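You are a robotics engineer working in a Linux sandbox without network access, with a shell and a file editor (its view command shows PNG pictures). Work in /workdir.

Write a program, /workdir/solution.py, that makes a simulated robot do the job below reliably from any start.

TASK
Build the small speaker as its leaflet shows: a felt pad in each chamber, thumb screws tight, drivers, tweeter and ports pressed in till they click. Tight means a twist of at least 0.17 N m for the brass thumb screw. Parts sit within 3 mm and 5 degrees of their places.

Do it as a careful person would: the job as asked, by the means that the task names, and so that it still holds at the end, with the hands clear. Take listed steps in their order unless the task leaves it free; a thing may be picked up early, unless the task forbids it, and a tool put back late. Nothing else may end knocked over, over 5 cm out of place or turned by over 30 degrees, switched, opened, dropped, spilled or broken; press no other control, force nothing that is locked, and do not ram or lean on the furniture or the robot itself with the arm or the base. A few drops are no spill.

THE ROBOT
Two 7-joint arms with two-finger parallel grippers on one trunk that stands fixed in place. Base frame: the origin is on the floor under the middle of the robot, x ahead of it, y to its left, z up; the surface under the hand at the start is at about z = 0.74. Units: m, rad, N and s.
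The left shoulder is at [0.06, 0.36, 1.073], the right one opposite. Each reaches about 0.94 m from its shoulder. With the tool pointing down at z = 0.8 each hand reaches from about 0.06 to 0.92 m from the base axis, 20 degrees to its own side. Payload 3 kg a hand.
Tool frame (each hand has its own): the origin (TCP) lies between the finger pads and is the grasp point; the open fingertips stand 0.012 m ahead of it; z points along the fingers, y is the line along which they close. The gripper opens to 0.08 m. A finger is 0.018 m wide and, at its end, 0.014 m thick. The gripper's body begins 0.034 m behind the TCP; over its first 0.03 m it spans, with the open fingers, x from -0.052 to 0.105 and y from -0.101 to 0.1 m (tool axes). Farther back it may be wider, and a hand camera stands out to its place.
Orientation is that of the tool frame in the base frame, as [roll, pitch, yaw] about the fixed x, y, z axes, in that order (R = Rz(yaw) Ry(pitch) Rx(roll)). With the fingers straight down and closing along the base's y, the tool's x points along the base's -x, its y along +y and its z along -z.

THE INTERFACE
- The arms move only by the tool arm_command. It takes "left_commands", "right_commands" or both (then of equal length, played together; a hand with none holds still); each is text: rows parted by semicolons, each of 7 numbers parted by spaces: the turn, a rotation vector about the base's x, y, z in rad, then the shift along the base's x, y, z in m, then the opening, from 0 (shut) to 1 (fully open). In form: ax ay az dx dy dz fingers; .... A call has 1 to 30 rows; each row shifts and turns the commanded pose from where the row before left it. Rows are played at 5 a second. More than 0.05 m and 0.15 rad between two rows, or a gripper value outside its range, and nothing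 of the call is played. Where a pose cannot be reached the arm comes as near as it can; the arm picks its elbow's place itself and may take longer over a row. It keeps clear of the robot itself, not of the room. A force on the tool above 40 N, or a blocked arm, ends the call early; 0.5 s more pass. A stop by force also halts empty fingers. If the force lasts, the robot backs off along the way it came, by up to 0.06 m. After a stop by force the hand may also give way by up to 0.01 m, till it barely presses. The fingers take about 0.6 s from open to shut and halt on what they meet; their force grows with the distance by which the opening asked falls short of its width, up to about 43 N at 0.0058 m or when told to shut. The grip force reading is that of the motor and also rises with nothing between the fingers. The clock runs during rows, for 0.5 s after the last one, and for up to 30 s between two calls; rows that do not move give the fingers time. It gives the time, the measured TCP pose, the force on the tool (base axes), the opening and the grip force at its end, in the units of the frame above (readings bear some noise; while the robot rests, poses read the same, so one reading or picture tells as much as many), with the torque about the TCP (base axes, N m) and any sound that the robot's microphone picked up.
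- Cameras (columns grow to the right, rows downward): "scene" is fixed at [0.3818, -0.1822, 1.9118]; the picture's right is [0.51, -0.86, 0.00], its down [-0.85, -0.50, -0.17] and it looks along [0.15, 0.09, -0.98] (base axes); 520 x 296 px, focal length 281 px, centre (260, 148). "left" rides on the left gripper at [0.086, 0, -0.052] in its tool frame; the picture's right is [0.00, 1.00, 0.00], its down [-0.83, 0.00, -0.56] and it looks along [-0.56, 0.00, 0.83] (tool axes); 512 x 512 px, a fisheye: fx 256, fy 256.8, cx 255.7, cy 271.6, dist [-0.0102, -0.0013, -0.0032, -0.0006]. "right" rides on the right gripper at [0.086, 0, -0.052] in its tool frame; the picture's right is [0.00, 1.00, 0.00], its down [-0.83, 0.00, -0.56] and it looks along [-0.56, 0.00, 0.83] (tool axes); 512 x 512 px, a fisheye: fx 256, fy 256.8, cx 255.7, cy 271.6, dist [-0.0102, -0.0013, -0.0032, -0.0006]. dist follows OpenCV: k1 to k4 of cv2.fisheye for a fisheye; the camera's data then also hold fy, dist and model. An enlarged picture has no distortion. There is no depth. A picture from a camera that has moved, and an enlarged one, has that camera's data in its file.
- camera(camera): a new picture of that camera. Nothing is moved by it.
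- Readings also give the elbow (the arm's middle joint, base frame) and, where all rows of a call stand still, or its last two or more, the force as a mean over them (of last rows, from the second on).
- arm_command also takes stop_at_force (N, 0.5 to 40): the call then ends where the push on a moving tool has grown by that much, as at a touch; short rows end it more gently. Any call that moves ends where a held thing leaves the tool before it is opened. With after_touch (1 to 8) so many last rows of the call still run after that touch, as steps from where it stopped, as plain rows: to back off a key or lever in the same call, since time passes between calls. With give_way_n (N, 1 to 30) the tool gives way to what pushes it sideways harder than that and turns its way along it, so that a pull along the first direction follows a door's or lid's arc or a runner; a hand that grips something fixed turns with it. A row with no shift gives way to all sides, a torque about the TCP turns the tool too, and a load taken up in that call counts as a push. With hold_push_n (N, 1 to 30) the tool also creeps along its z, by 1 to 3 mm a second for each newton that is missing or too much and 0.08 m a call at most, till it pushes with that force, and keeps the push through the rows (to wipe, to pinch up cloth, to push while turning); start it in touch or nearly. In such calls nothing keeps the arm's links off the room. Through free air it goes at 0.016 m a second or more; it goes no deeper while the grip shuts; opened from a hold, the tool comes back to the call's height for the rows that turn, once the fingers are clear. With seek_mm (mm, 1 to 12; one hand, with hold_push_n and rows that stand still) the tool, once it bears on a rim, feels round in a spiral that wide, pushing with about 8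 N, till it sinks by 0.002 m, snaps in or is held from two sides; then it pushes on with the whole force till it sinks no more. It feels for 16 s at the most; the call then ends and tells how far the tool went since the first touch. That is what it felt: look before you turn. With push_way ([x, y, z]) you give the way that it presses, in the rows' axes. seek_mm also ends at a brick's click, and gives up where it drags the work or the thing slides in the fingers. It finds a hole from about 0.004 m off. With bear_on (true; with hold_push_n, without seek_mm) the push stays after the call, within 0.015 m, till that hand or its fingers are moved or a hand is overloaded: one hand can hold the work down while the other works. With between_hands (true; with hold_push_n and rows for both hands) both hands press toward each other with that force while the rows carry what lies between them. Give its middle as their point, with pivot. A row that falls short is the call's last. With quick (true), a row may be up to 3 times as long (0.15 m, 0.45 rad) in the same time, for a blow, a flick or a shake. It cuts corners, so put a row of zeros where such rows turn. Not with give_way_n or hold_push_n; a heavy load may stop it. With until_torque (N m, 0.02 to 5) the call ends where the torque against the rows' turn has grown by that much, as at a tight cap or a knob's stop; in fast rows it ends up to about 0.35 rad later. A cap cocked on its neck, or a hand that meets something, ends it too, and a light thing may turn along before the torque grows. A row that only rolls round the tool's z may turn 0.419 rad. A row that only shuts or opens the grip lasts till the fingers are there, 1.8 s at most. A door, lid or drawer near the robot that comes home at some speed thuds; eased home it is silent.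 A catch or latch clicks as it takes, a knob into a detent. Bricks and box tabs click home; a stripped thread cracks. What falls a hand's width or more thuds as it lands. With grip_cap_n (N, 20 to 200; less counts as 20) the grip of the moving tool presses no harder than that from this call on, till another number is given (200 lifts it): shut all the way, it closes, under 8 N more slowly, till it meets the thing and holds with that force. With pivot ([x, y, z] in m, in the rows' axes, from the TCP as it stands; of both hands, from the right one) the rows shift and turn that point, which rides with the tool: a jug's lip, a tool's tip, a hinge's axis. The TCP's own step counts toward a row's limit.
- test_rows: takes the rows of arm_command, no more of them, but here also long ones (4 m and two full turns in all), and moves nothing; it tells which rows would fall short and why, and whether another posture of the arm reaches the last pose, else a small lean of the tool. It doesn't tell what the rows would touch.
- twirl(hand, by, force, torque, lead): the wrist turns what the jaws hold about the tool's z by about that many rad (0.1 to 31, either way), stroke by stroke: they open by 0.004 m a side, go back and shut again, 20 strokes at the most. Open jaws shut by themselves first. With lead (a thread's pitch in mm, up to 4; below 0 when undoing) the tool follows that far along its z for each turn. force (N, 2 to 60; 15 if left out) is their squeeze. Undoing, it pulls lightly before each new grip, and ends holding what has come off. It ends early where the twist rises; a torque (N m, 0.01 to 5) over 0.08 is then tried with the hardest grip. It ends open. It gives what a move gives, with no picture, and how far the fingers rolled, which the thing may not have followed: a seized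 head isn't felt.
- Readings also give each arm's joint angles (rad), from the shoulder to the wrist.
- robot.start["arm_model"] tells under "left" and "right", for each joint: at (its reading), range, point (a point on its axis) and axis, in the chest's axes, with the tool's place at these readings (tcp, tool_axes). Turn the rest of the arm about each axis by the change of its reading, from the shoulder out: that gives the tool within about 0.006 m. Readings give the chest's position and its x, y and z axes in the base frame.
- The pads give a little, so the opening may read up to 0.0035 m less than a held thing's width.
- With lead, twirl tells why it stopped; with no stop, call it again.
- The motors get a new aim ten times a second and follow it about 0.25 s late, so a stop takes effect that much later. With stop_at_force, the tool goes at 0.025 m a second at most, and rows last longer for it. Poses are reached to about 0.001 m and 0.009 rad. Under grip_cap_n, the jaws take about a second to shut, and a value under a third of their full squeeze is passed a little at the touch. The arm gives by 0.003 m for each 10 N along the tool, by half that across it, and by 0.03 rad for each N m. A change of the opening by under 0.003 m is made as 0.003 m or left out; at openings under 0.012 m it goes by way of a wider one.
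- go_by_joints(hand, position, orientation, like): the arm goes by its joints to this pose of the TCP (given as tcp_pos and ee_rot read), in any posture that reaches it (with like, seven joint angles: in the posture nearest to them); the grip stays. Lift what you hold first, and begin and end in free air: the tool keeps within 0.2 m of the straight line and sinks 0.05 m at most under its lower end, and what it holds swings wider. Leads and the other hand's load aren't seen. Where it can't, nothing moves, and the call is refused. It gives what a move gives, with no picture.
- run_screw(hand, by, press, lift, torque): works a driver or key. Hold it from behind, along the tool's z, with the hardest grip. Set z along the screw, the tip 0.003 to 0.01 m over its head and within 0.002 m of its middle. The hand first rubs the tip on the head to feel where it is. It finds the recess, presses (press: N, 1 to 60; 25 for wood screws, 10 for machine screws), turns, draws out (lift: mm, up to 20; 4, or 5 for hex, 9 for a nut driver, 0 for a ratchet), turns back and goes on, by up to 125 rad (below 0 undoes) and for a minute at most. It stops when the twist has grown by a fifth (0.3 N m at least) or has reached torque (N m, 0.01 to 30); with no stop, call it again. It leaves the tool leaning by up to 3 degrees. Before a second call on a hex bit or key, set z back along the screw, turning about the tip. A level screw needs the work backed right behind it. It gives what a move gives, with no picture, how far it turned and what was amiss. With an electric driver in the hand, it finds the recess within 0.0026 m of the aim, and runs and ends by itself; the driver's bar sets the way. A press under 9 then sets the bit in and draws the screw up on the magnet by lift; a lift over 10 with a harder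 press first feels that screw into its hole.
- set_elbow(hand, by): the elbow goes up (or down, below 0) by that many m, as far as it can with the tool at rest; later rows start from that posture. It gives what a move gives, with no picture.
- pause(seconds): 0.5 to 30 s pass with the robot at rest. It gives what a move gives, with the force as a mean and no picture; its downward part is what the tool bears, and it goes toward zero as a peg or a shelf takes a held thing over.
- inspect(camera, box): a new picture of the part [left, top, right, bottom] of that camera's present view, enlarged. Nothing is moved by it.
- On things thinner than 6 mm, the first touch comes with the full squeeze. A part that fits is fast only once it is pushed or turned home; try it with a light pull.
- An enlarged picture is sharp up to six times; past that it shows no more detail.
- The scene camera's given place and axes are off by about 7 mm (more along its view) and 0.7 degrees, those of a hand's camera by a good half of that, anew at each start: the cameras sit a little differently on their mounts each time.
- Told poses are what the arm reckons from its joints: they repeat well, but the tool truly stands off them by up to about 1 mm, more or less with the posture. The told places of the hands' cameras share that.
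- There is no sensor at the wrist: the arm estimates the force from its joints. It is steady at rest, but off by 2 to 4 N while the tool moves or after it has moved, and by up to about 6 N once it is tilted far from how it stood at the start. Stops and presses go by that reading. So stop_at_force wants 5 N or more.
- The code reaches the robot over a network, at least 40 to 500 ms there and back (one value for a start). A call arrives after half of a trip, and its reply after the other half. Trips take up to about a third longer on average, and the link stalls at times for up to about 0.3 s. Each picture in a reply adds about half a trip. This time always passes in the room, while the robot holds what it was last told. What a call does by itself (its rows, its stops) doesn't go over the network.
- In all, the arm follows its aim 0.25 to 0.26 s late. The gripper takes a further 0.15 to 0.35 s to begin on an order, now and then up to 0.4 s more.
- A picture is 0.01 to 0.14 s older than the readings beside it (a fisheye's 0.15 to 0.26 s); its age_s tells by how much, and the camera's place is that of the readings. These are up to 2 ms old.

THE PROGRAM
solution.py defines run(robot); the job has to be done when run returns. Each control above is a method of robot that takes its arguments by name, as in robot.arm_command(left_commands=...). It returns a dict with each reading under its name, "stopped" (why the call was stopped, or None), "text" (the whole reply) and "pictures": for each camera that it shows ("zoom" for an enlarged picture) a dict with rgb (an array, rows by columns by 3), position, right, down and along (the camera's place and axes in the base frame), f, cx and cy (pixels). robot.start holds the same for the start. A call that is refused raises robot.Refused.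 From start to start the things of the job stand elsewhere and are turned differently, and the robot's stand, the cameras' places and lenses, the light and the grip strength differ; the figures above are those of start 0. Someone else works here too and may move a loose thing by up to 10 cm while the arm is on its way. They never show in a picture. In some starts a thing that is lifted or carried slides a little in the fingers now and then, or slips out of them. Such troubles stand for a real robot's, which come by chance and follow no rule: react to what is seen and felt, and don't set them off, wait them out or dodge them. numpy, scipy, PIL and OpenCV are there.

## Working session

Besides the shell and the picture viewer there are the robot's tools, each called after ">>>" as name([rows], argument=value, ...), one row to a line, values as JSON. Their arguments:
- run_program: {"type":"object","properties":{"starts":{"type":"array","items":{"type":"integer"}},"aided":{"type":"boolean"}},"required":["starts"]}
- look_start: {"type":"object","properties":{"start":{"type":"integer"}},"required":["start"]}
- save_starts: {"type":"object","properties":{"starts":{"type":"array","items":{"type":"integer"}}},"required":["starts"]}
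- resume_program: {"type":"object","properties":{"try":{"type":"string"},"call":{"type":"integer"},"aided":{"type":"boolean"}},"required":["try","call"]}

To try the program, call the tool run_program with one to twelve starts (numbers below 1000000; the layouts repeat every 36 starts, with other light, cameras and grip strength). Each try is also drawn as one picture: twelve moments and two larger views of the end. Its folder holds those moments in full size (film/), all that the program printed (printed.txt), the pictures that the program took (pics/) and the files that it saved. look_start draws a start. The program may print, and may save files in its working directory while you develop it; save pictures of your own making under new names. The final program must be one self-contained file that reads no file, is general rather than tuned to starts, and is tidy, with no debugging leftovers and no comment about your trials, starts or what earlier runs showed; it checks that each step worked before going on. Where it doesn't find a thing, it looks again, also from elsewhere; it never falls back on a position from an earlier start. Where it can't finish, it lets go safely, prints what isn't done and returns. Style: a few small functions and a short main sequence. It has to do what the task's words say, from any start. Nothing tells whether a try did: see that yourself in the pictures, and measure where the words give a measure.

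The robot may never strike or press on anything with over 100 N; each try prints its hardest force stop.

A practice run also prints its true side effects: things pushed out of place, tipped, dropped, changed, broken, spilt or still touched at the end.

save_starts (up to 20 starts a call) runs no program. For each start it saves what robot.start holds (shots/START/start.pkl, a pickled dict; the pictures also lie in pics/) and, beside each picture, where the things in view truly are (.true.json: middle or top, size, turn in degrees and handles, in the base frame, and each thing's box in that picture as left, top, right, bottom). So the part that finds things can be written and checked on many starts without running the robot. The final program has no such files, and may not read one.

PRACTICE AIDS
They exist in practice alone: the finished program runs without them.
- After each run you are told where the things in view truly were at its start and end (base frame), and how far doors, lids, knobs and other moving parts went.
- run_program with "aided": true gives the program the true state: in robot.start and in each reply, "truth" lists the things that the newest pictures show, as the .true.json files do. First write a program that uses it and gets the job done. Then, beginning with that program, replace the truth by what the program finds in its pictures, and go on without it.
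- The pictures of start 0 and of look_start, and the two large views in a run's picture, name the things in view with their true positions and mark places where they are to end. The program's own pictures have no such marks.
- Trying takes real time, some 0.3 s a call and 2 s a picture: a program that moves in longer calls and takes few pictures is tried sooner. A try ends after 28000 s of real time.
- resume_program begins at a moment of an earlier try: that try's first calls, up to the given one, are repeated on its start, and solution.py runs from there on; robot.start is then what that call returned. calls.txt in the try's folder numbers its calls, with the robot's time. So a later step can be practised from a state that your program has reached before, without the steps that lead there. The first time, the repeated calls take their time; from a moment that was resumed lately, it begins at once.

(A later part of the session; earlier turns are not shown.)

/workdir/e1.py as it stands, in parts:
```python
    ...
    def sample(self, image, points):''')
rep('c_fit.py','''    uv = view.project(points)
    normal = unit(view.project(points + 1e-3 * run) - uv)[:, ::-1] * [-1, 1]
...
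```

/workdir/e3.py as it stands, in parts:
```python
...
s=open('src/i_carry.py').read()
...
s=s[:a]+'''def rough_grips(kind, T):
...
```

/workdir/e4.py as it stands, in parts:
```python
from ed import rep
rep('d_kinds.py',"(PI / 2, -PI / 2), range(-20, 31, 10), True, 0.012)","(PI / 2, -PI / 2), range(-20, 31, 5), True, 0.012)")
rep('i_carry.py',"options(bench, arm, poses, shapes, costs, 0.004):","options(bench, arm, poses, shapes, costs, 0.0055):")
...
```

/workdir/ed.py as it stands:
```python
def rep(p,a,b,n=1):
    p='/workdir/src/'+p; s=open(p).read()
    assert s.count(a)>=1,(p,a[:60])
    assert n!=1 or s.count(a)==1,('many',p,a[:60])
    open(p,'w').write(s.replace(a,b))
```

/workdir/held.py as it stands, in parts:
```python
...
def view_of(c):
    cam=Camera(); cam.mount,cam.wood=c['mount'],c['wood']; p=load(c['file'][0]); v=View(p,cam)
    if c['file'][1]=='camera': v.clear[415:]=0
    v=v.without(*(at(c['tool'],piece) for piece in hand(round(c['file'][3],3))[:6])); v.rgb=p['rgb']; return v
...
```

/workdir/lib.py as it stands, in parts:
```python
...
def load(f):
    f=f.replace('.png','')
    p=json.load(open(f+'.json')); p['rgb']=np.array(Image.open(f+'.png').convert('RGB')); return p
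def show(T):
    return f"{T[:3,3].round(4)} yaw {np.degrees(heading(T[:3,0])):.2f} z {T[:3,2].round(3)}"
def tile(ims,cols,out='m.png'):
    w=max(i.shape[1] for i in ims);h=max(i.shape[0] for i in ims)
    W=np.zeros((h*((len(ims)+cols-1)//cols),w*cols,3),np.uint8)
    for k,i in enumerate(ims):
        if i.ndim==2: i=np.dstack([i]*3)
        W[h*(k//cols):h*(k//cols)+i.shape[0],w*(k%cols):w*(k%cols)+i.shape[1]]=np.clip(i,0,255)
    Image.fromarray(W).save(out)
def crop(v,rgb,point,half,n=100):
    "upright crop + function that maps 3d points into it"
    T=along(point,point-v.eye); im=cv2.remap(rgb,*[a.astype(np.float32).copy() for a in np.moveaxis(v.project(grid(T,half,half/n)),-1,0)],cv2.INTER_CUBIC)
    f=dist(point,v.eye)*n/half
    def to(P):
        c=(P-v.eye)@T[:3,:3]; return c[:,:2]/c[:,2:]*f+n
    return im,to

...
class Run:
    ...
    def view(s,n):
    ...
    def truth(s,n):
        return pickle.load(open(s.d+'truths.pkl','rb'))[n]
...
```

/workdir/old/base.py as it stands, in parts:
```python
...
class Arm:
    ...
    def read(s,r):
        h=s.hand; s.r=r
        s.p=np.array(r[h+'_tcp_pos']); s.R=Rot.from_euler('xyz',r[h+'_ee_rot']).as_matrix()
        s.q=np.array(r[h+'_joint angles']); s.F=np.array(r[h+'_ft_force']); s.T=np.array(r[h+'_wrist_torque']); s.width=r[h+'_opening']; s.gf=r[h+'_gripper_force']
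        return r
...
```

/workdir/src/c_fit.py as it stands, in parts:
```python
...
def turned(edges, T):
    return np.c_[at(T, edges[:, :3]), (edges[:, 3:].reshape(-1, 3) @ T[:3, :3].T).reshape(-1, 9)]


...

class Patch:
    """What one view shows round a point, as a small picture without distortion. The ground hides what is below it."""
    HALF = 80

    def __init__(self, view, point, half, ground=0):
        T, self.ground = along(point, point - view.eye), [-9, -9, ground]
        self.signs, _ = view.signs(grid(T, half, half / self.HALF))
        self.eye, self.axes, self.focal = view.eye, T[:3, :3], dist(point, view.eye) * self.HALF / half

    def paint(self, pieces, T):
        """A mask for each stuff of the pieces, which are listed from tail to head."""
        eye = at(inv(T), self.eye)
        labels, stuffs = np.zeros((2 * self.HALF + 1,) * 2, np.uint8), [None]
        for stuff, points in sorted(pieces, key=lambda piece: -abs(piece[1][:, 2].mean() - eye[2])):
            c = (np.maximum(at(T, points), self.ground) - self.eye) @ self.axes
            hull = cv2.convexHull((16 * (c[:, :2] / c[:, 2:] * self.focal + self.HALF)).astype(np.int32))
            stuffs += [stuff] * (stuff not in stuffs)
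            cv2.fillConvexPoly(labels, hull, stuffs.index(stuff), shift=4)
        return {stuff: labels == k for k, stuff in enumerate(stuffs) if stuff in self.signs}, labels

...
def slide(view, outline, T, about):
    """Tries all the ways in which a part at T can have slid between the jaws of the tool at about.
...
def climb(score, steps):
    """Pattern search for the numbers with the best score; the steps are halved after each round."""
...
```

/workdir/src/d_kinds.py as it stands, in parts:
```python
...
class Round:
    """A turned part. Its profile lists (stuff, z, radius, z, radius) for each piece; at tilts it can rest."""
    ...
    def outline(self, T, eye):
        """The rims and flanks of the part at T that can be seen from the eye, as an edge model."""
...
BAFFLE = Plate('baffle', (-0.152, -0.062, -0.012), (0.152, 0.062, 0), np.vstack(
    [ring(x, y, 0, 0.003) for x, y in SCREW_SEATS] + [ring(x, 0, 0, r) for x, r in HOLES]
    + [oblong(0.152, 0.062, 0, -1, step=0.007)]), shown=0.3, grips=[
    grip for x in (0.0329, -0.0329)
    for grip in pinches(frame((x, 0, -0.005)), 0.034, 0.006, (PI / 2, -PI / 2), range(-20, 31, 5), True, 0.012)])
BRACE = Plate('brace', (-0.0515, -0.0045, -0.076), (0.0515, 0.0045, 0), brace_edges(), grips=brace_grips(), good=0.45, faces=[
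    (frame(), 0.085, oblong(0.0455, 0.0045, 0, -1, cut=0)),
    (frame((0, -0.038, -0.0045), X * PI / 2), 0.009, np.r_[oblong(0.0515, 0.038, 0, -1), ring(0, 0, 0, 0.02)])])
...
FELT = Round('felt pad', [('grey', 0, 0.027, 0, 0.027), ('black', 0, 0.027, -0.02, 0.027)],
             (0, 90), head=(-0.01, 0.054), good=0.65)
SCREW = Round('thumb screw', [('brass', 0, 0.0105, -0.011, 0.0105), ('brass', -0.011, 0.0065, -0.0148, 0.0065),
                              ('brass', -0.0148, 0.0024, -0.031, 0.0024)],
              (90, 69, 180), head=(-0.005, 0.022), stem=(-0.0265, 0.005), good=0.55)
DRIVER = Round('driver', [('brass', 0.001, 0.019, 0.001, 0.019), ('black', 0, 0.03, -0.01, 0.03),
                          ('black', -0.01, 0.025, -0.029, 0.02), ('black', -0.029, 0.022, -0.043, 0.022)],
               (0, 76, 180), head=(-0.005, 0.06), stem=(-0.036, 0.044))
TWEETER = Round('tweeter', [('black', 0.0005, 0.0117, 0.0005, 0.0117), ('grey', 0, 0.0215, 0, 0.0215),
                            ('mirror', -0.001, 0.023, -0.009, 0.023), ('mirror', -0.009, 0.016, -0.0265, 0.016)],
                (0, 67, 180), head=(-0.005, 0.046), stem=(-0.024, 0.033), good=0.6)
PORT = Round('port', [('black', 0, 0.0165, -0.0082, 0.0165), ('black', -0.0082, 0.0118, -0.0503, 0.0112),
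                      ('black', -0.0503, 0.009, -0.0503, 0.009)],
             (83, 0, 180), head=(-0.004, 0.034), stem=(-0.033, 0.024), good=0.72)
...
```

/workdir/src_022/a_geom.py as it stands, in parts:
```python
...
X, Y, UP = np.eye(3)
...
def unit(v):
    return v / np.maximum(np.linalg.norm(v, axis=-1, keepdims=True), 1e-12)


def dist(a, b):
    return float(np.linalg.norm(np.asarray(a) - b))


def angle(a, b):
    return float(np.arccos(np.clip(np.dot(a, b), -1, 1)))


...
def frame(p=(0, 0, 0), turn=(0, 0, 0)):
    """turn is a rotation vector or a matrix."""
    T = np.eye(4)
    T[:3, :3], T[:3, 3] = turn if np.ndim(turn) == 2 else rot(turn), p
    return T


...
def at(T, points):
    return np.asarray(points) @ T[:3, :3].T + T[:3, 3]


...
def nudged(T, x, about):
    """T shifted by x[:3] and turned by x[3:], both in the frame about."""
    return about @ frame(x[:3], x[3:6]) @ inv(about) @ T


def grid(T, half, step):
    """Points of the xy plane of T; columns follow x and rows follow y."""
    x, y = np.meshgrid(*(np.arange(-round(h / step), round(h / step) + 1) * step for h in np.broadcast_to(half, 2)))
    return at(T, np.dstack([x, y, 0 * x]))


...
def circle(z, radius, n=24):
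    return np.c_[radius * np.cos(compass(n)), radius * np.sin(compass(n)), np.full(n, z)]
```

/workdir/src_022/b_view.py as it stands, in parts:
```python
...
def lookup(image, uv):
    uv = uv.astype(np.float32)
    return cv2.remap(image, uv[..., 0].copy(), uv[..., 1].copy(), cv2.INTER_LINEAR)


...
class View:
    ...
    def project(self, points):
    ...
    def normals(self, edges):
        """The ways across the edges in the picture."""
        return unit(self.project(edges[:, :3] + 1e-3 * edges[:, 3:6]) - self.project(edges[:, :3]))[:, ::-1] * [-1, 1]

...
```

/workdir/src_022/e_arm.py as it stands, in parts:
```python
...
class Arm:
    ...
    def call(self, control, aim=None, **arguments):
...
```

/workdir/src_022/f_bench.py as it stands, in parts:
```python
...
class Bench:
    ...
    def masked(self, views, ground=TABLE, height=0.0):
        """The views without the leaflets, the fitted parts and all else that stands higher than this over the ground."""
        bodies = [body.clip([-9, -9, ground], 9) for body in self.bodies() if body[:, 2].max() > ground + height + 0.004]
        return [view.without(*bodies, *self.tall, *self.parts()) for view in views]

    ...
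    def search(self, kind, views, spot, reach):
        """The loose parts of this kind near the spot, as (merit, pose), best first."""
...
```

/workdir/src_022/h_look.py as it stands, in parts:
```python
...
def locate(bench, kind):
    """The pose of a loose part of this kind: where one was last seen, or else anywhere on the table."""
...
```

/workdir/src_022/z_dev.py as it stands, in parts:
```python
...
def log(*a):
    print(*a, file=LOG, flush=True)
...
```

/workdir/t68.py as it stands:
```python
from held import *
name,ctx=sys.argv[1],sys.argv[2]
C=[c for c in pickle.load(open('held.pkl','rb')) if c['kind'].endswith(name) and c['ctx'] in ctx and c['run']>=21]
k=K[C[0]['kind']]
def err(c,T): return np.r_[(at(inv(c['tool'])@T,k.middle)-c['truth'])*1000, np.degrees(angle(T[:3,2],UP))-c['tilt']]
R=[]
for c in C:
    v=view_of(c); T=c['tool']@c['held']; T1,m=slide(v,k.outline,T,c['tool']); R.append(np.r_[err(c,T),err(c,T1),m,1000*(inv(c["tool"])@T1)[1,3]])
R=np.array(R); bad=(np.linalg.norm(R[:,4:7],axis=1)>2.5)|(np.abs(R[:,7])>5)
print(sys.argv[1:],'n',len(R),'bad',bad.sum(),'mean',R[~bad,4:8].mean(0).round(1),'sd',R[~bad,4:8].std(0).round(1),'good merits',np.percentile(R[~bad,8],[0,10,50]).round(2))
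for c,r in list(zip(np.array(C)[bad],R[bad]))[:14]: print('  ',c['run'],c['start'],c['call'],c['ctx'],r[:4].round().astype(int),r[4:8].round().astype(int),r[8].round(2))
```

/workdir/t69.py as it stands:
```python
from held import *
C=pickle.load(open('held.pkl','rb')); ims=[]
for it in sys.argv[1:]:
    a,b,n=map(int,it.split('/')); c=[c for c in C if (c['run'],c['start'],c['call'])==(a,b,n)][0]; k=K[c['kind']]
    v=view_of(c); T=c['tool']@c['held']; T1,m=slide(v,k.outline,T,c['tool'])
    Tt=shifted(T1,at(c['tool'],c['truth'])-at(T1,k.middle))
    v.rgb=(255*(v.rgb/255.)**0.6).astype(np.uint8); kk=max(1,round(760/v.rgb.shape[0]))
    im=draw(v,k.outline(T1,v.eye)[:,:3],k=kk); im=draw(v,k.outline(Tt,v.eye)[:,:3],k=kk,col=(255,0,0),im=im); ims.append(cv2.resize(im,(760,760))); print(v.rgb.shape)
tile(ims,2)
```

View /workdir/m.png

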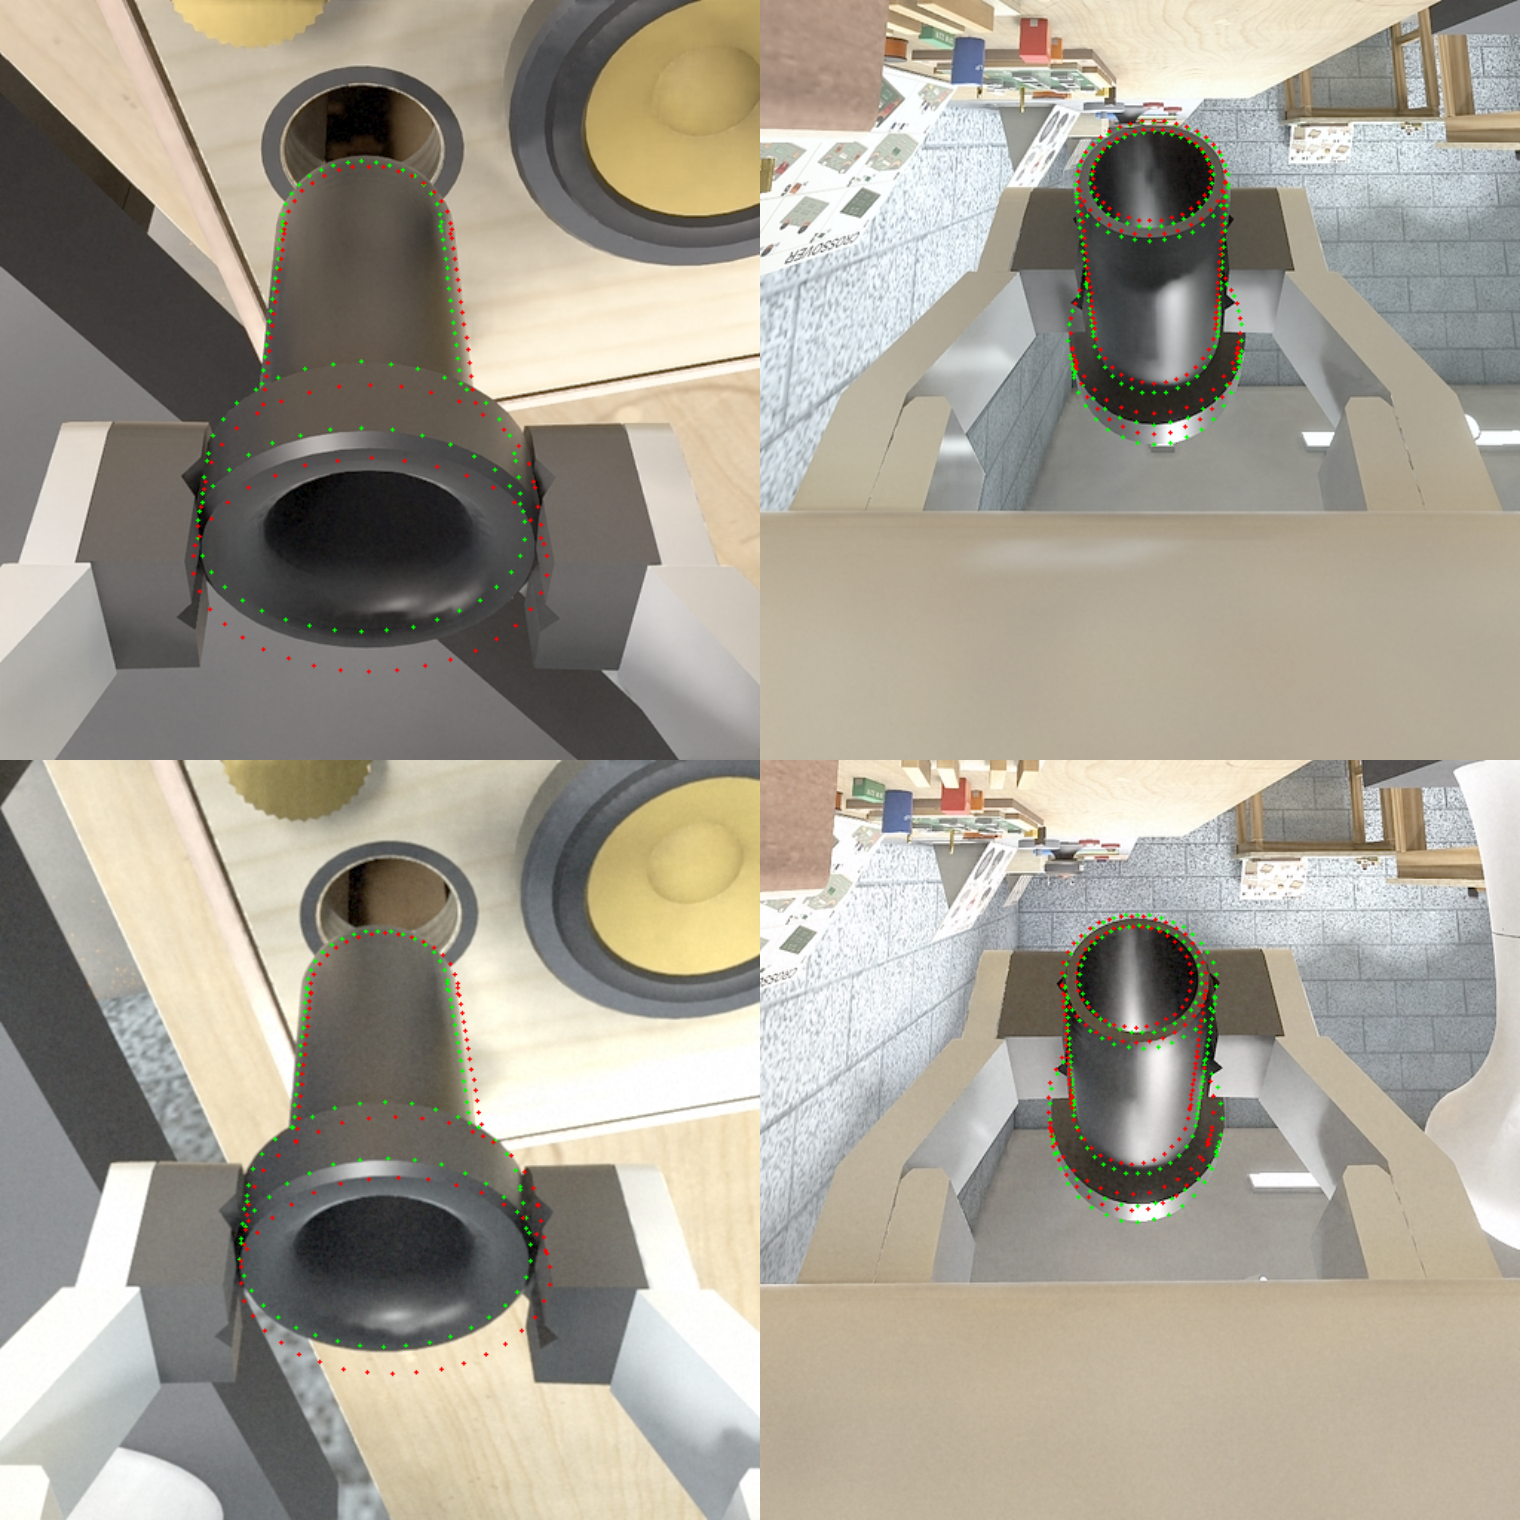

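```bash
cd /workdir && cat > t67.py <<'E'
from held import *
C=[c for c in pickle.load(open('held.pkl','rb')) if c['kind']=='port' and c['run']>=21]
C=[c for c in C if c['ctx']=='I'][::2]+[c for c in C if c['ctx']=='H'][::2]
def slopes_of(v,s):
    t=cv2.GaussianBlur(v.tint[...,::2].copy(),(0,0),s); return np.dstack([cv2.Sobel(t,-1,1,0),cv2.Sobel(t,-1,0,1)])*v.clear[...,None]*s/1.5
def merit(v,sl,e,g0=0.25):
    uv,n=v.project(e[None,:,:3]),v.normals(e); s=lookup(sl,uv)[0]
    a=np.linalg.norm(s[:,:2]*n[:,:1]+s[:,2:]*n[:,1:],axis=1)
    return (a/(a+g0)).sum()/(lookup(v.clear,uv).sum()+5)
def kind(p): 
    rt,hc,rh,hh,r1,r2,L,ri=p
    return Round('s',[('black',0,rt,-hc,rh),('black',-hc,rh,-hh,rh),('black',-hh,r1,-L,r2),('black',-L,ri,-L,ri)],(0,),(0,0))
V=[]
for c in C:
    v=view_of(c); T,m=slide(v,PORT.outline,c['tool']@c['held'],c['tool']); T=frame(at(c['tool'],c['truth']),T[:3,:3]); V.append((c,v,slopes_of(v,2.),T))
I=np.array([c['ctx']=='I' for c in C]); ray=np.array([-.75,0,.66])
def fitall(p,V):
    k=kind(p); ms=[];xs=[]
    for c,v,sl,T in V:
        about=frame(T[:3,3],c['tool'][:3,:3]); T=T@frame(UP*p[6]/2); e=k.outline(T,v.eye)
        f=lambda x: merit(v,sl,turned(e,nudged(np.eye(4),x,about)))-0.004*((x[:3]@ray)/0.001)**2
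        x=climb(f,np.array([.001,.001,.001,0,.02,0])); ms.append(f(x)); xs.append(x)
    return np.mean(ms),np.array(xs)*1000
p=np.array([.015,.0018,.0165,.0082,.0118,.0112,.0505,.009])
best,xs=fitall(p,V); print(best)
for it in range(3):
    for i,d in ((6,.001),(0,.0005),(1,.0005),(3,.0005),(2,.0003),(4,.0003),(5,.0003),(7,.0005)):
        for sg in (1,-1):
            while True:
                q=p.copy(); q[i]+=sg*d/(it+1); m,xs=fitall(q,V)
                if m>best: p,best=q,m; last=(p*1000,round(best,4),np.median(xs[I],0).round(1),np.median(xs[~I],0).round(1))
                else: break
    print(*last,flush=True)
E
time python3 t67.py
```

```text
0.7108812222124847
[15.   0.3 16.5  9.2 12.1 10.9 51.5  9.5] 0.7605 [-0.5  0.2 -0.8  0.  -2.5  0. ] [ -0.7   0.   -0.5   0.  -11.2   0. ]
[15.25  0.55 16.5   9.2  12.1  11.05 51.5   9.5 ] 0.7703 [-0.5  0.2 -0.8  0.   0.   0. ] [ -0.6   0.   -0.5   0.  -13.8   0. ]
[15.25  0.55 16.5   9.2  12.1  10.95 51.5   9.5 ] 0.7703 [-0.5  0.2 -0.9  0.   0.   0. ] [ -0.8   0.   -0.4   0.  -13.8   0. ]
real	1m37.044s
user	1m35.808s
sys	0m7.317s
```

```bash
cd /workdir && python3 - <<'E'
from ed import rep
rep('d_kinds.py',"""PORT = Round('port', [('black', 0, 0.0165, -0.0082, 0.0165), ('black', -0.0082, 0.0118, -0.0503, 0.0112),
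                      ('black', -0.0503, 0.009, -0.0503, 0.009)],""","""PORT = Round('port', [('black', 0, 0.0152, -0.0006, 0.0165), ('black', -0.0006, 0.0165, -0.0092, 0.0165),
                      ('black', -0.0092, 0.0121, -0.0515, 0.011), ('black', -0.0515, 0.0095, -0.0515, 0.0095)],""")
E
(python3 t68.py port I) & (python3 t68.py port H); wait; python3 t69.py 22/2/698 22/16/526
```

```text
['port', 'I'] n 34 bad 8 mean [-0.8  0.4 -0.5  0.1] sd [0.8 0.6 0.8 1.2] good merits [0.87 0.9  0.98]
   22 0 683 I [-4  0  3 -2] [-3  1  0 -1] 0.98
   22 11 577 I [-4  0 10  1] [-3 -1  5  2] 1.01
   22 16 465 I [-3  1  2 -1] [-2  2  3 -1] 1.05
   22 16 472 I [ -7   1   7 -12] [-3  1  4 -2] 0.97
   22 16 539 I [ 0  1 -2 -1] [ 0  0 -3  1] 1.04
   22 2 639 I [-3 -1  2 -3] [-3 -1  1 -2] 1.02
   22 2 698 I [-6 -2  8  0] [-1  0  3  2] 0.92
   22 2 712 I [-7 -2 10  0] [-2 -1  4  2] 0.9
['port', 'H'] n 32 bad 4 mean [ 0.1  0.1 -0.9  1.1] sd [1.  0.6 0.6 1.5] good merits [0.97 1.01 1.05]
   21 13 910 H [ 3  1  1 -2] [ 2  0 -2  0] 1.03
   21 6 673 H [ 7  0 -1 -5] [ 2 -1 -1  2] 1.03
   22 0 660 H [ 8  1  0 -1] [ 2  1 -1  3] 1.02
   22 2 675 H [  6   1  -1 -11] [ 2  0 -2  1] 1.06
(512, 512, 3)
(512, 512, 3)
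```

View /workdir/m.png

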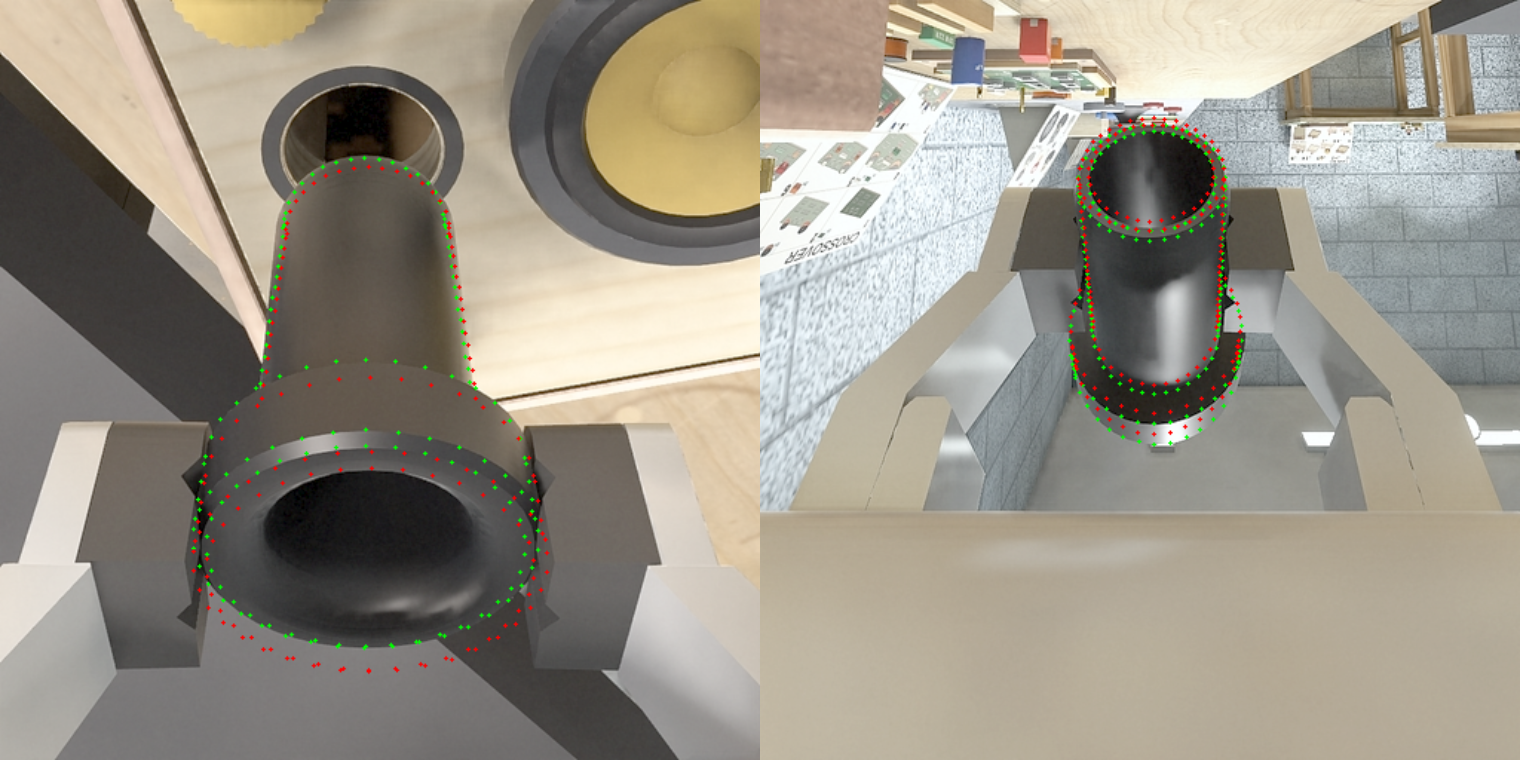

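```bash
cd /workdir && python3 - <<'E'
from ed import rep
rep('c_fit.py','''        for stuff, points in sorted(pieces, key=lambda piece: -abs(piece[1][:, 2].mean() - eye[2])):
            c = (np.maximum(at(T, points), self.ground) - self.eye) @ self.axes
            hull = cv2.convexHull((16 * (c[:, :2] / c[:, 2:] * self.focal + self.HALF)).astype(np.int32))
            stuffs += [stuff] * (stuff not in stuffs)
            cv2.fillConvexPoly(labels, hull, stuffs.index(stuff), shift=4)
''','''        for piece in sorted(pieces, key=lambda piece: -abs(piece[1][:, 2].mean() - eye[2])):
            for stuff, points in looks(*piece, eye, T[2, :3]):
                c = (np.maximum(at(T, points), self.ground) - self.eye) @ self.axes
                hull = cv2.convexHull((16 * (c[:, :2] / c[:, 2:] * self.focal + self.HALF)).astype(np.int32))
                stuffs += [stuff] * (stuff not in stuffs)
                cv2.fillConvexPoly(labels, hull, stuffs.index(stuff), shift=4)
''')
rep('c_fit.py','''class Patch:
''','''def looks(stuff, points, eye, up):
    """How a piece looks from the eye. Polished metal is grey where it mirrors the ceiling, and anything elsewhere."""
    yield stuff, points
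    if stuff == 'mirror':
        ray = unit(points - eye)
        normal = unit(points * [1, 1, 0]) if np.ptp(points[:, 2]) else -np.sign(ray * UP)
        slant = (ray * normal).sum(1, keepdims=True)
        if (lit := (slant[:, 0] < 0) & ((ray - 2 * slant * normal) @ up > 0.2)).any():
            yield 'grey', points[lit]


class Patch:
''')
rep('d_kinds.py',"""TWEETER = Round('tweeter', [('black', 0.0005, 0.0117, 0.0005, 0.0117), ('grey', 0, 0.0215, 0, 0.0215),
                            ('mirror', -0.001, 0.023, -0.009, 0.023), ('mirror', -0.009, 0.016, -0.0265, 0.016)],
                (0, 67, 180), head=(-0.005, 0.046), stem=(-0.024, 0.033), good=0.6)""","""TWEETER = Round('tweeter', [('black', 0.0005, 0.0117, 0.0005, 0.0117), ('mirror', 0, 0.0215, 0, 0.0215),
                            ('mirror', -0.001, 0.023, -0.009, 0.023), ('mirror', -0.009, 0.0225, -0.009, 0.0225),
                            ('mirror', -0.009, 0.016, -0.0265, 0.016), ('mirror', -0.0265, 0.0155, -0.0265, 0.0155)],
                (0, 67, 180), head=(-0.005, 0.046), stem=(-0.024, 0.033), good=0.7)""")
E
cat > t70.py <<'E'
from lib import *
# re-run the close searches of a run: t70.py kind run/start/call...
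K={k.name:k for k in (BRACE,FELT,BAFFLE,SCREW,DRIVER,TWEETER,PORT)}
TN={'felt pad':'felt','thumb screw':'brass thumb screw','driver':'cone driver','tweeter':'dome tweeter','port':'port tube','brace':'window brace','baffle':'small baffle'}
k=[v for n,v in K.items() if n.endswith(sys.argv[1])][0]; ims=[]
for it in sys.argv[2:]:
    a,b,n=map(int,it.split('/')); r=Run(a,b); B=r.at(n); ns=[c for c in r.files if c<=n and r.files[c][1]=='camera'][-3:]; V=[r.view(c) for c in ns]
    spot=np.r_[np.mean([v.eye[:2] for v in V[1:]],0)-[0.01,0],0.76]
    if not hasattr(B,'foreign'): B.foreign=np.zeros_like(B.clutter)
    t0=time.time(); F=B.search(k,V,spot,0.13); tt=[t for t in r.truth(ns[-1]) if TN[k.name] in t['name']]
    for m,T in F[:3]:
        c=at(T,k.middle); t=min(tt,key=lambda t:dist(t['centre'],c)) if tt else dict(centre=0,tilt=-1,yaw=0)
        print(it,'%.2f'%m,show(T),'tilt %.0f'%np.degrees(angle(T[:3,2],UP)),'err',((c-t['centre'])*1000).round(1),t['tilt'],'%.0fs'%(time.time()-t0))
    T=F[0][1]
    for v in V:
        im,to=crop(v,v.rgb,at(T,k.middle),0.04,n=125)
        for u in to(k.outline(T,v.eye)[:,:3] if isinstance(k,Round) else turned(k.edges,T)[:,:3]): cv2.circle(im,tuple(u.round().astype(int).tolist()),1,(0,255,0),-1)
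        ims.append(im)
tile(ims,6)
E
grep -l "locate.*" runs/02[12]_*/log.txt >/dev/null; python3 - <<'E'
import glob,re
for d in sorted(glob.glob('/workdir/runs/0[12]*_start*')):
    try: L=open(d+'/log.txt').read().split('\n')
    except: continue
    k=None
    for l in L:
        if m:=re.match(r'  #(\d+)',l): n=int(m[1])
        if m:=re.match(r'> fetch ===== (.*?) \(',l): k=m[1]
        if k=='tweeter' and (m:=re.match(r'< locate.*true tilt (\d+)',l)): print(d.split('/')[-1].replace('_start','/')[1:]+f'/{n}:{m[1]}',end=' ')
E
```

```text
21/13/677:0 21/6/612:0 21/6/636:18 22/0/558:0 22/0/576:0 22/1/560:0 22/1/581:66 22/1/603:66 22/1/673:66 22/1/747:66 22/1/821:66 22/1/887:66 22/11/449:0 22/12/589:0 22/16/416:0 22/17/502:0 22/2/481:0 
```

```bash
cd /workdir && python3 t70.py tweeter 22/1/574 21/6/636 22/0/558 22/16/416 22/2/481 22/11/449 22/17/502 22/12/589
```

```text
22/1/574 0.59 [ 0.7415 -0.3286  0.7651] yaw -90.00 z [ 0.04  -0.92   0.391] tilt 67 err [-0.  -2.4  0.9] 66 7s
22/1/574 0.31 [ 0.8387 -0.2949  0.7636] yaw 178.08 z [-0.853  0.09   0.515] tilt 59 err [109.   17.9  -2.3] 66 7s
22/1/574 0.27 [ 0.8382 -0.2259  0.7645] yaw -177.18 z [-0.85  -0.162  0.501] tilt 60 err [108.4  90.3  -1.1] 66 7s
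21/6/636 0.84 [0.3549 0.1324 0.8647] yaw -49.07 z [ 0.034 -0.92   0.391] tilt 67 err [-90.5  92.6  15.5] 18 3s
21/6/636 0.77 [0.4482 0.0532 0.8536] yaw 0.00 z [0. 0. 1.] tilt 0 err [ 3.2  1.2 -3.6] 18 3s
21/6/636 0.60 [0.3552 0.1222 0.8913] yaw 145.15 z [-0.622 -0.452  0.639] tilt 50 err [-81.5  76.1  38.8] 18 3s
22/0/558 0.70 [ 0.7886 -0.2746  0.7662] yaw 103.56 z [-0.632  0.377  0.678] tilt 47 err [-102.    56.4    4.2] 0 10s
22/0/558 0.57 [ 0.6623 -0.2817  0.7659] yaw -83.91 z [ 0.433 -0.762  0.481] tilt 61 err [-242.4   64.4    6.5] 0 10s
22/0/558 0.41 [ 0.7892 -0.3461  0.7676] yaw -173.65 z [-0.735 -0.204  0.647] tilt 50 err [-100.1   -7.3    6.1] 0 10s
22/16/416 0.91 [0.4389 0.031  0.7665] yaw 0.00 z [0. 0. 1.] tilt 0 err [-3.1  0.   0.2] 0 8s
22/16/416 0.51 [ 0.445  -0.0469  0.7651] yaw 161.21 z [-0.134  0.911  0.391] tilt 67 err [  4.8 -90.    6.9] 0 8s
22/16/416 0.31 [0.5706 0.0202 0.8489] yaw 95.97 z [-0.68   0.614  0.4  ] tilt 66 err [137.6 -18.9  90.6] 0 8s
22/2/481 0.98 [ 0.6085 -0.2535  0.7665] yaw 0.00 z [0. 0. 1.] tilt 0 err [ 0.5 -0.5  0.2] 0 7s
22/2/481 0.69 [ 0.5083 -0.2426  0.8122] yaw -34.88 z [ 0.476 -0.506  0.72 ] tilt 44 err [-106.    17.1   49.7] 0 7s
22/2/481 0.23 [ 0.7367 -0.225   0.7623] yaw 147.72 z [-0.874 -0.203  0.441] tilt 64 err [140.2  30.7   3.5] 0 7s
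22/11/449 0.95 [ 0.5917 -0.4379  0.7665] yaw 0.00 z [0. 0. 1.] tilt 0 err [-0.3  0.1  0.2] 0 1s
22/17/502 0.85 [ 0.331  -0.1255  0.7665] yaw 0.00 z [0. 0. 1.] tilt 0 err [-1.  -0.5  0.2] 0 1s
22/12/589 0.91 [ 0.8549 -0.3572  0.7665] yaw 0.00 z [0. 0. 1.] tilt 0 err [-1.1 -2.2  0.2] 0 7s
22/12/589 0.61 [ 0.7407 -0.2267  0.7647] yaw -18.16 z [ 0.447 -0.709  0.545] tilt 57 err [-121.2  137.7    4.5] 0 7s
22/12/589 0.48 [ 0.7398 -0.2958  0.7681] yaw -49.49 z [ 0.483 -0.609  0.629] tilt 51 err [-122.6   67.2    6.7] 0 7s
```

View /workdir/m.png

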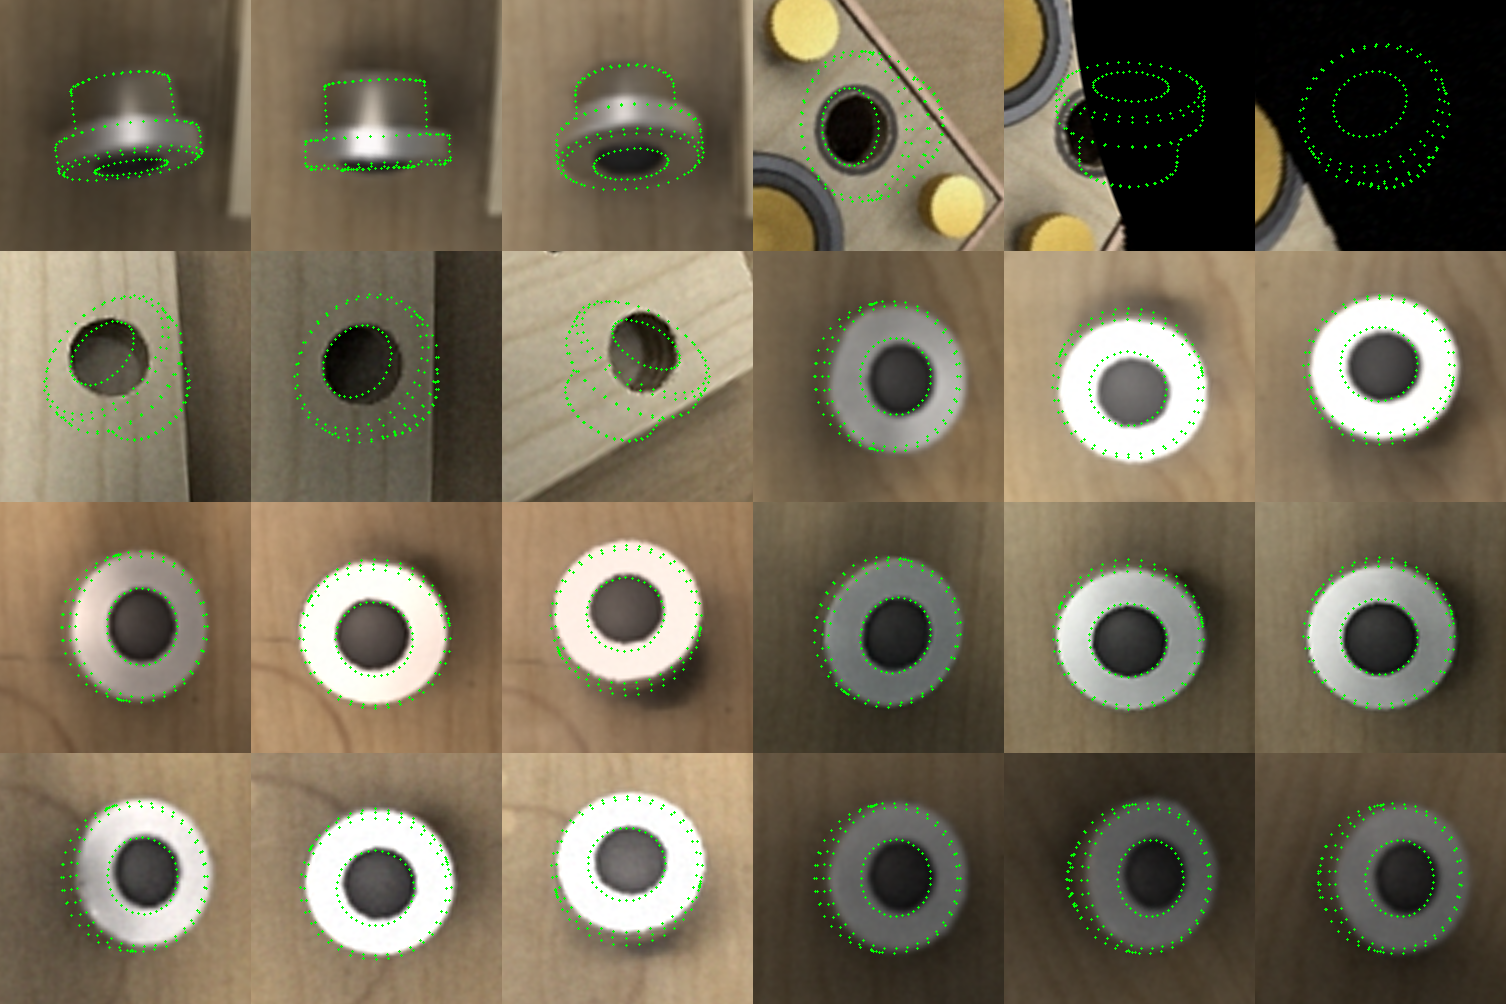

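```bash
cd /workdir && cat > t71.py <<'E'
from lib import *
# dataset of candidates of all close searches
K={k.name:k for k in (FELT,SCREW,DRIVER,TWEETER,PORT)}
TN={'felt pad':'felt','thumb screw':'brass thumb screw','driver':'cone driver','tweeter':'dome tweeter','port':'port tube'}
out=[]; part=int(sys.argv[1])
for d in sorted(glob.glob('runs/021_start*')+glob.glob('runs/022_start*'))[part::2]:
    a,s=int(d[5:8]),int(d.split('start')[1]); r=Run(a,s); pics=[]; seen=set()
    for l in r.log:
        if m:=re.match(r'  #(\d+) camera',l): pics.append(int(m[1]))
        if l.startswith(('> survey','> fetch')): pics=[]
        if m:=re.match(r'< search \d+s ([a-z ]+) (.*)',l):
            ns,pics=pics,[]; name=m[1].strip(); c=re.findall(r'\[(.*?)\]',m[2])
            if len(ns)!=3 or name not in K or not c: continue
            spot=np.array(c[0].split(),float); key=(name,*np.round(spot[:2]/0.02))
            if key in seen or name=='felt pad' and len(seen)%3: continue
            seen.add(key); k=K[name]; B=r.at(ns[0]); V=[r.view(n) for n in ns]; B.in_vain=[]
            tt=[t for n in ns for t in r.truth(n) if TN[name] in t['name']]
            for m_,T in B.search(k,V,spot+UP*0.1,0.13)[:5]:
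                c=at(T,k.middle); t=min(tt,key=lambda t:dist(t['centre'],c)) if tt else dict(centre=[0,0,0],tilt=-1,yaw=0)
                out.append(dict(run=a,start=s,ns=ns,kind=name,merit=m_,T=T,truth=np.array(t['centre']),tilt=t['tilt'],yaw=t['yaw']))
    pickle.dump(out,open(f'cand{part}.pkl','wb'))
E
export OMP_NUM_THREADS=1; time (python3 t71.py 0 & python3 t71.py 1; wait)
```

```text
real	4m28.729s
user	8m40.147s
sys	0m1.186s
```

```bash
cd /workdir && cat > t72.py <<'E'
from lib import *
K={k.name:k for k in (FELT,SCREW,DRIVER,TWEETER,PORT)}
part=int(sys.argv[1]); C=pickle.load(open(f'cand{part}.pkl','rb')); cur=None
def slopes(v,s):
    t=cv2.GaussianBlur(v.tint[...,::2].copy(),(0,0),s); return np.dstack([cv2.Sobel(t,-1,1,0),cv2.Sobel(t,-1,0,1)])*v.clear[...,None]
def follow(v,sl,e,g0):
    uv,n=v.project(e[None,:,:3]),v.normals(e); s=lookup(sl,uv)[0]
    across,whole=((s[:,:2]*n[:,:1]+s[:,2:]*n[:,1:])**2).sum(-1),(s**2).sum(-1)
    return ((2*across-whole)/(whole+g0)).sum(),lookup(v.clear,uv).sum()
for c in C:
    if cur!=(c['run'],c['start'],c['ns']):
        if not cur or cur[:2]!=(c['run'],c['start']): r=Run(c['run'],c['start'])
        cur=(c['run'],c['start'],c['ns']); B=r.at(c['ns'][0]); V0=[r.view(n) for n in c['ns']]
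    k=K[c['kind']]; T=c['T']
    if c['merit']<0.3: continue
    V=B.masked(V0,at(T,k.points)[:,2].min(),0.4*k.length); S=[slopes(v,0.7) for v in V]; E=[k.outline(T,v.eye) for v in V]; about=frame(at(T,k.middle))
    for g0 in (0.03,0.15):
        def f(x):
            M=nudged(np.eye(4),x,about); a=np.array([follow(v,s,turned(e,M),g0) for v,s,e in zip(V,S,E)]).sum(0)
            return a[0]/(a[1]+0.3*len(E[0]))
        x=climb(f,np.array([.0015,.0015,0,0,0,0.0015/k.size])); c[g0]=(f(x),nudged(T,x,about))
pickle.dump(C,open(f'cande{part}.pkl','wb'))
E
cat > t73.py <<'E'
from lib import *
K={k.name:k for k in (FELT,SCREW,DRIVER,TWEETER,PORT)}
C=[c for p in (0,1) for c in pickle.load(open(f'cande{p}.pkl','rb')) if 0.03 in c]
import matplotlib; matplotlib.use('Agg'); import matplotlib.pyplot as plt
fig,ax=plt.subplots(2,5,figsize=(20,8))
for i,(n,k) in enumerate(K.items()):
    L=[c for c in C if c['kind']==n]
    e=np.array([at(c['T'],k.middle)-c['truth'] for c in L])*1000; d=np.linalg.norm(e,axis=1); dt=np.array([abs(np.degrees(angle(c['T'][:3,2],UP))-c['tilt']) for c in L])
    if k is FELT: dt=np.minimum(dt,180-dt)
    ok=(d<5)&(dt<12); near=(d<20)&~ok
    for j,g in enumerate((0.03,0.15)):
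        m=np.array([(c['merit'],c[g][0]) for c in L]); ax[j,i].scatter(*m[~ok&~near].T,c='r',s=12); ax[j,i].scatter(*m[near].T,c='b',s=12); ax[j,i].scatter(*m[ok].T,c='g',s=12); ax[j,i].set_title(n); ax[j,i].grid()
        e2=np.array([at(c[g][1],k.middle)-c['truth'] for c in L])*1000
        print(n,g,'colour rms',np.sqrt((e[ok,:2]**2).mean(0)).round(2),'mean',e[ok].mean(0).round(2),'edge rms',np.sqrt((e2[ok,:2]**2).mean(0)).round(2),e2[ok].mean(0).round(2))
plt.tight_layout(); plt.savefig('m.png',dpi=80)
E
export OMP_NUM_THREADS=1; time (python3 t72.py 0 & python3 t72.py 1; wait); python3 t73.py
```

```text
real	0m47.274s
user	1m28.774s
sys	0m1.161s
Traceback (most recent call last):
  File "/workdir/t73.py", line 4, in <module>
    import matplotlib; matplotlib.use('Agg'); import matplotlib.pyplot as plt
    ^^^^^^^^^^^^^^^^^
ModuleNotFoundError: No module named 'matplotlib'
```

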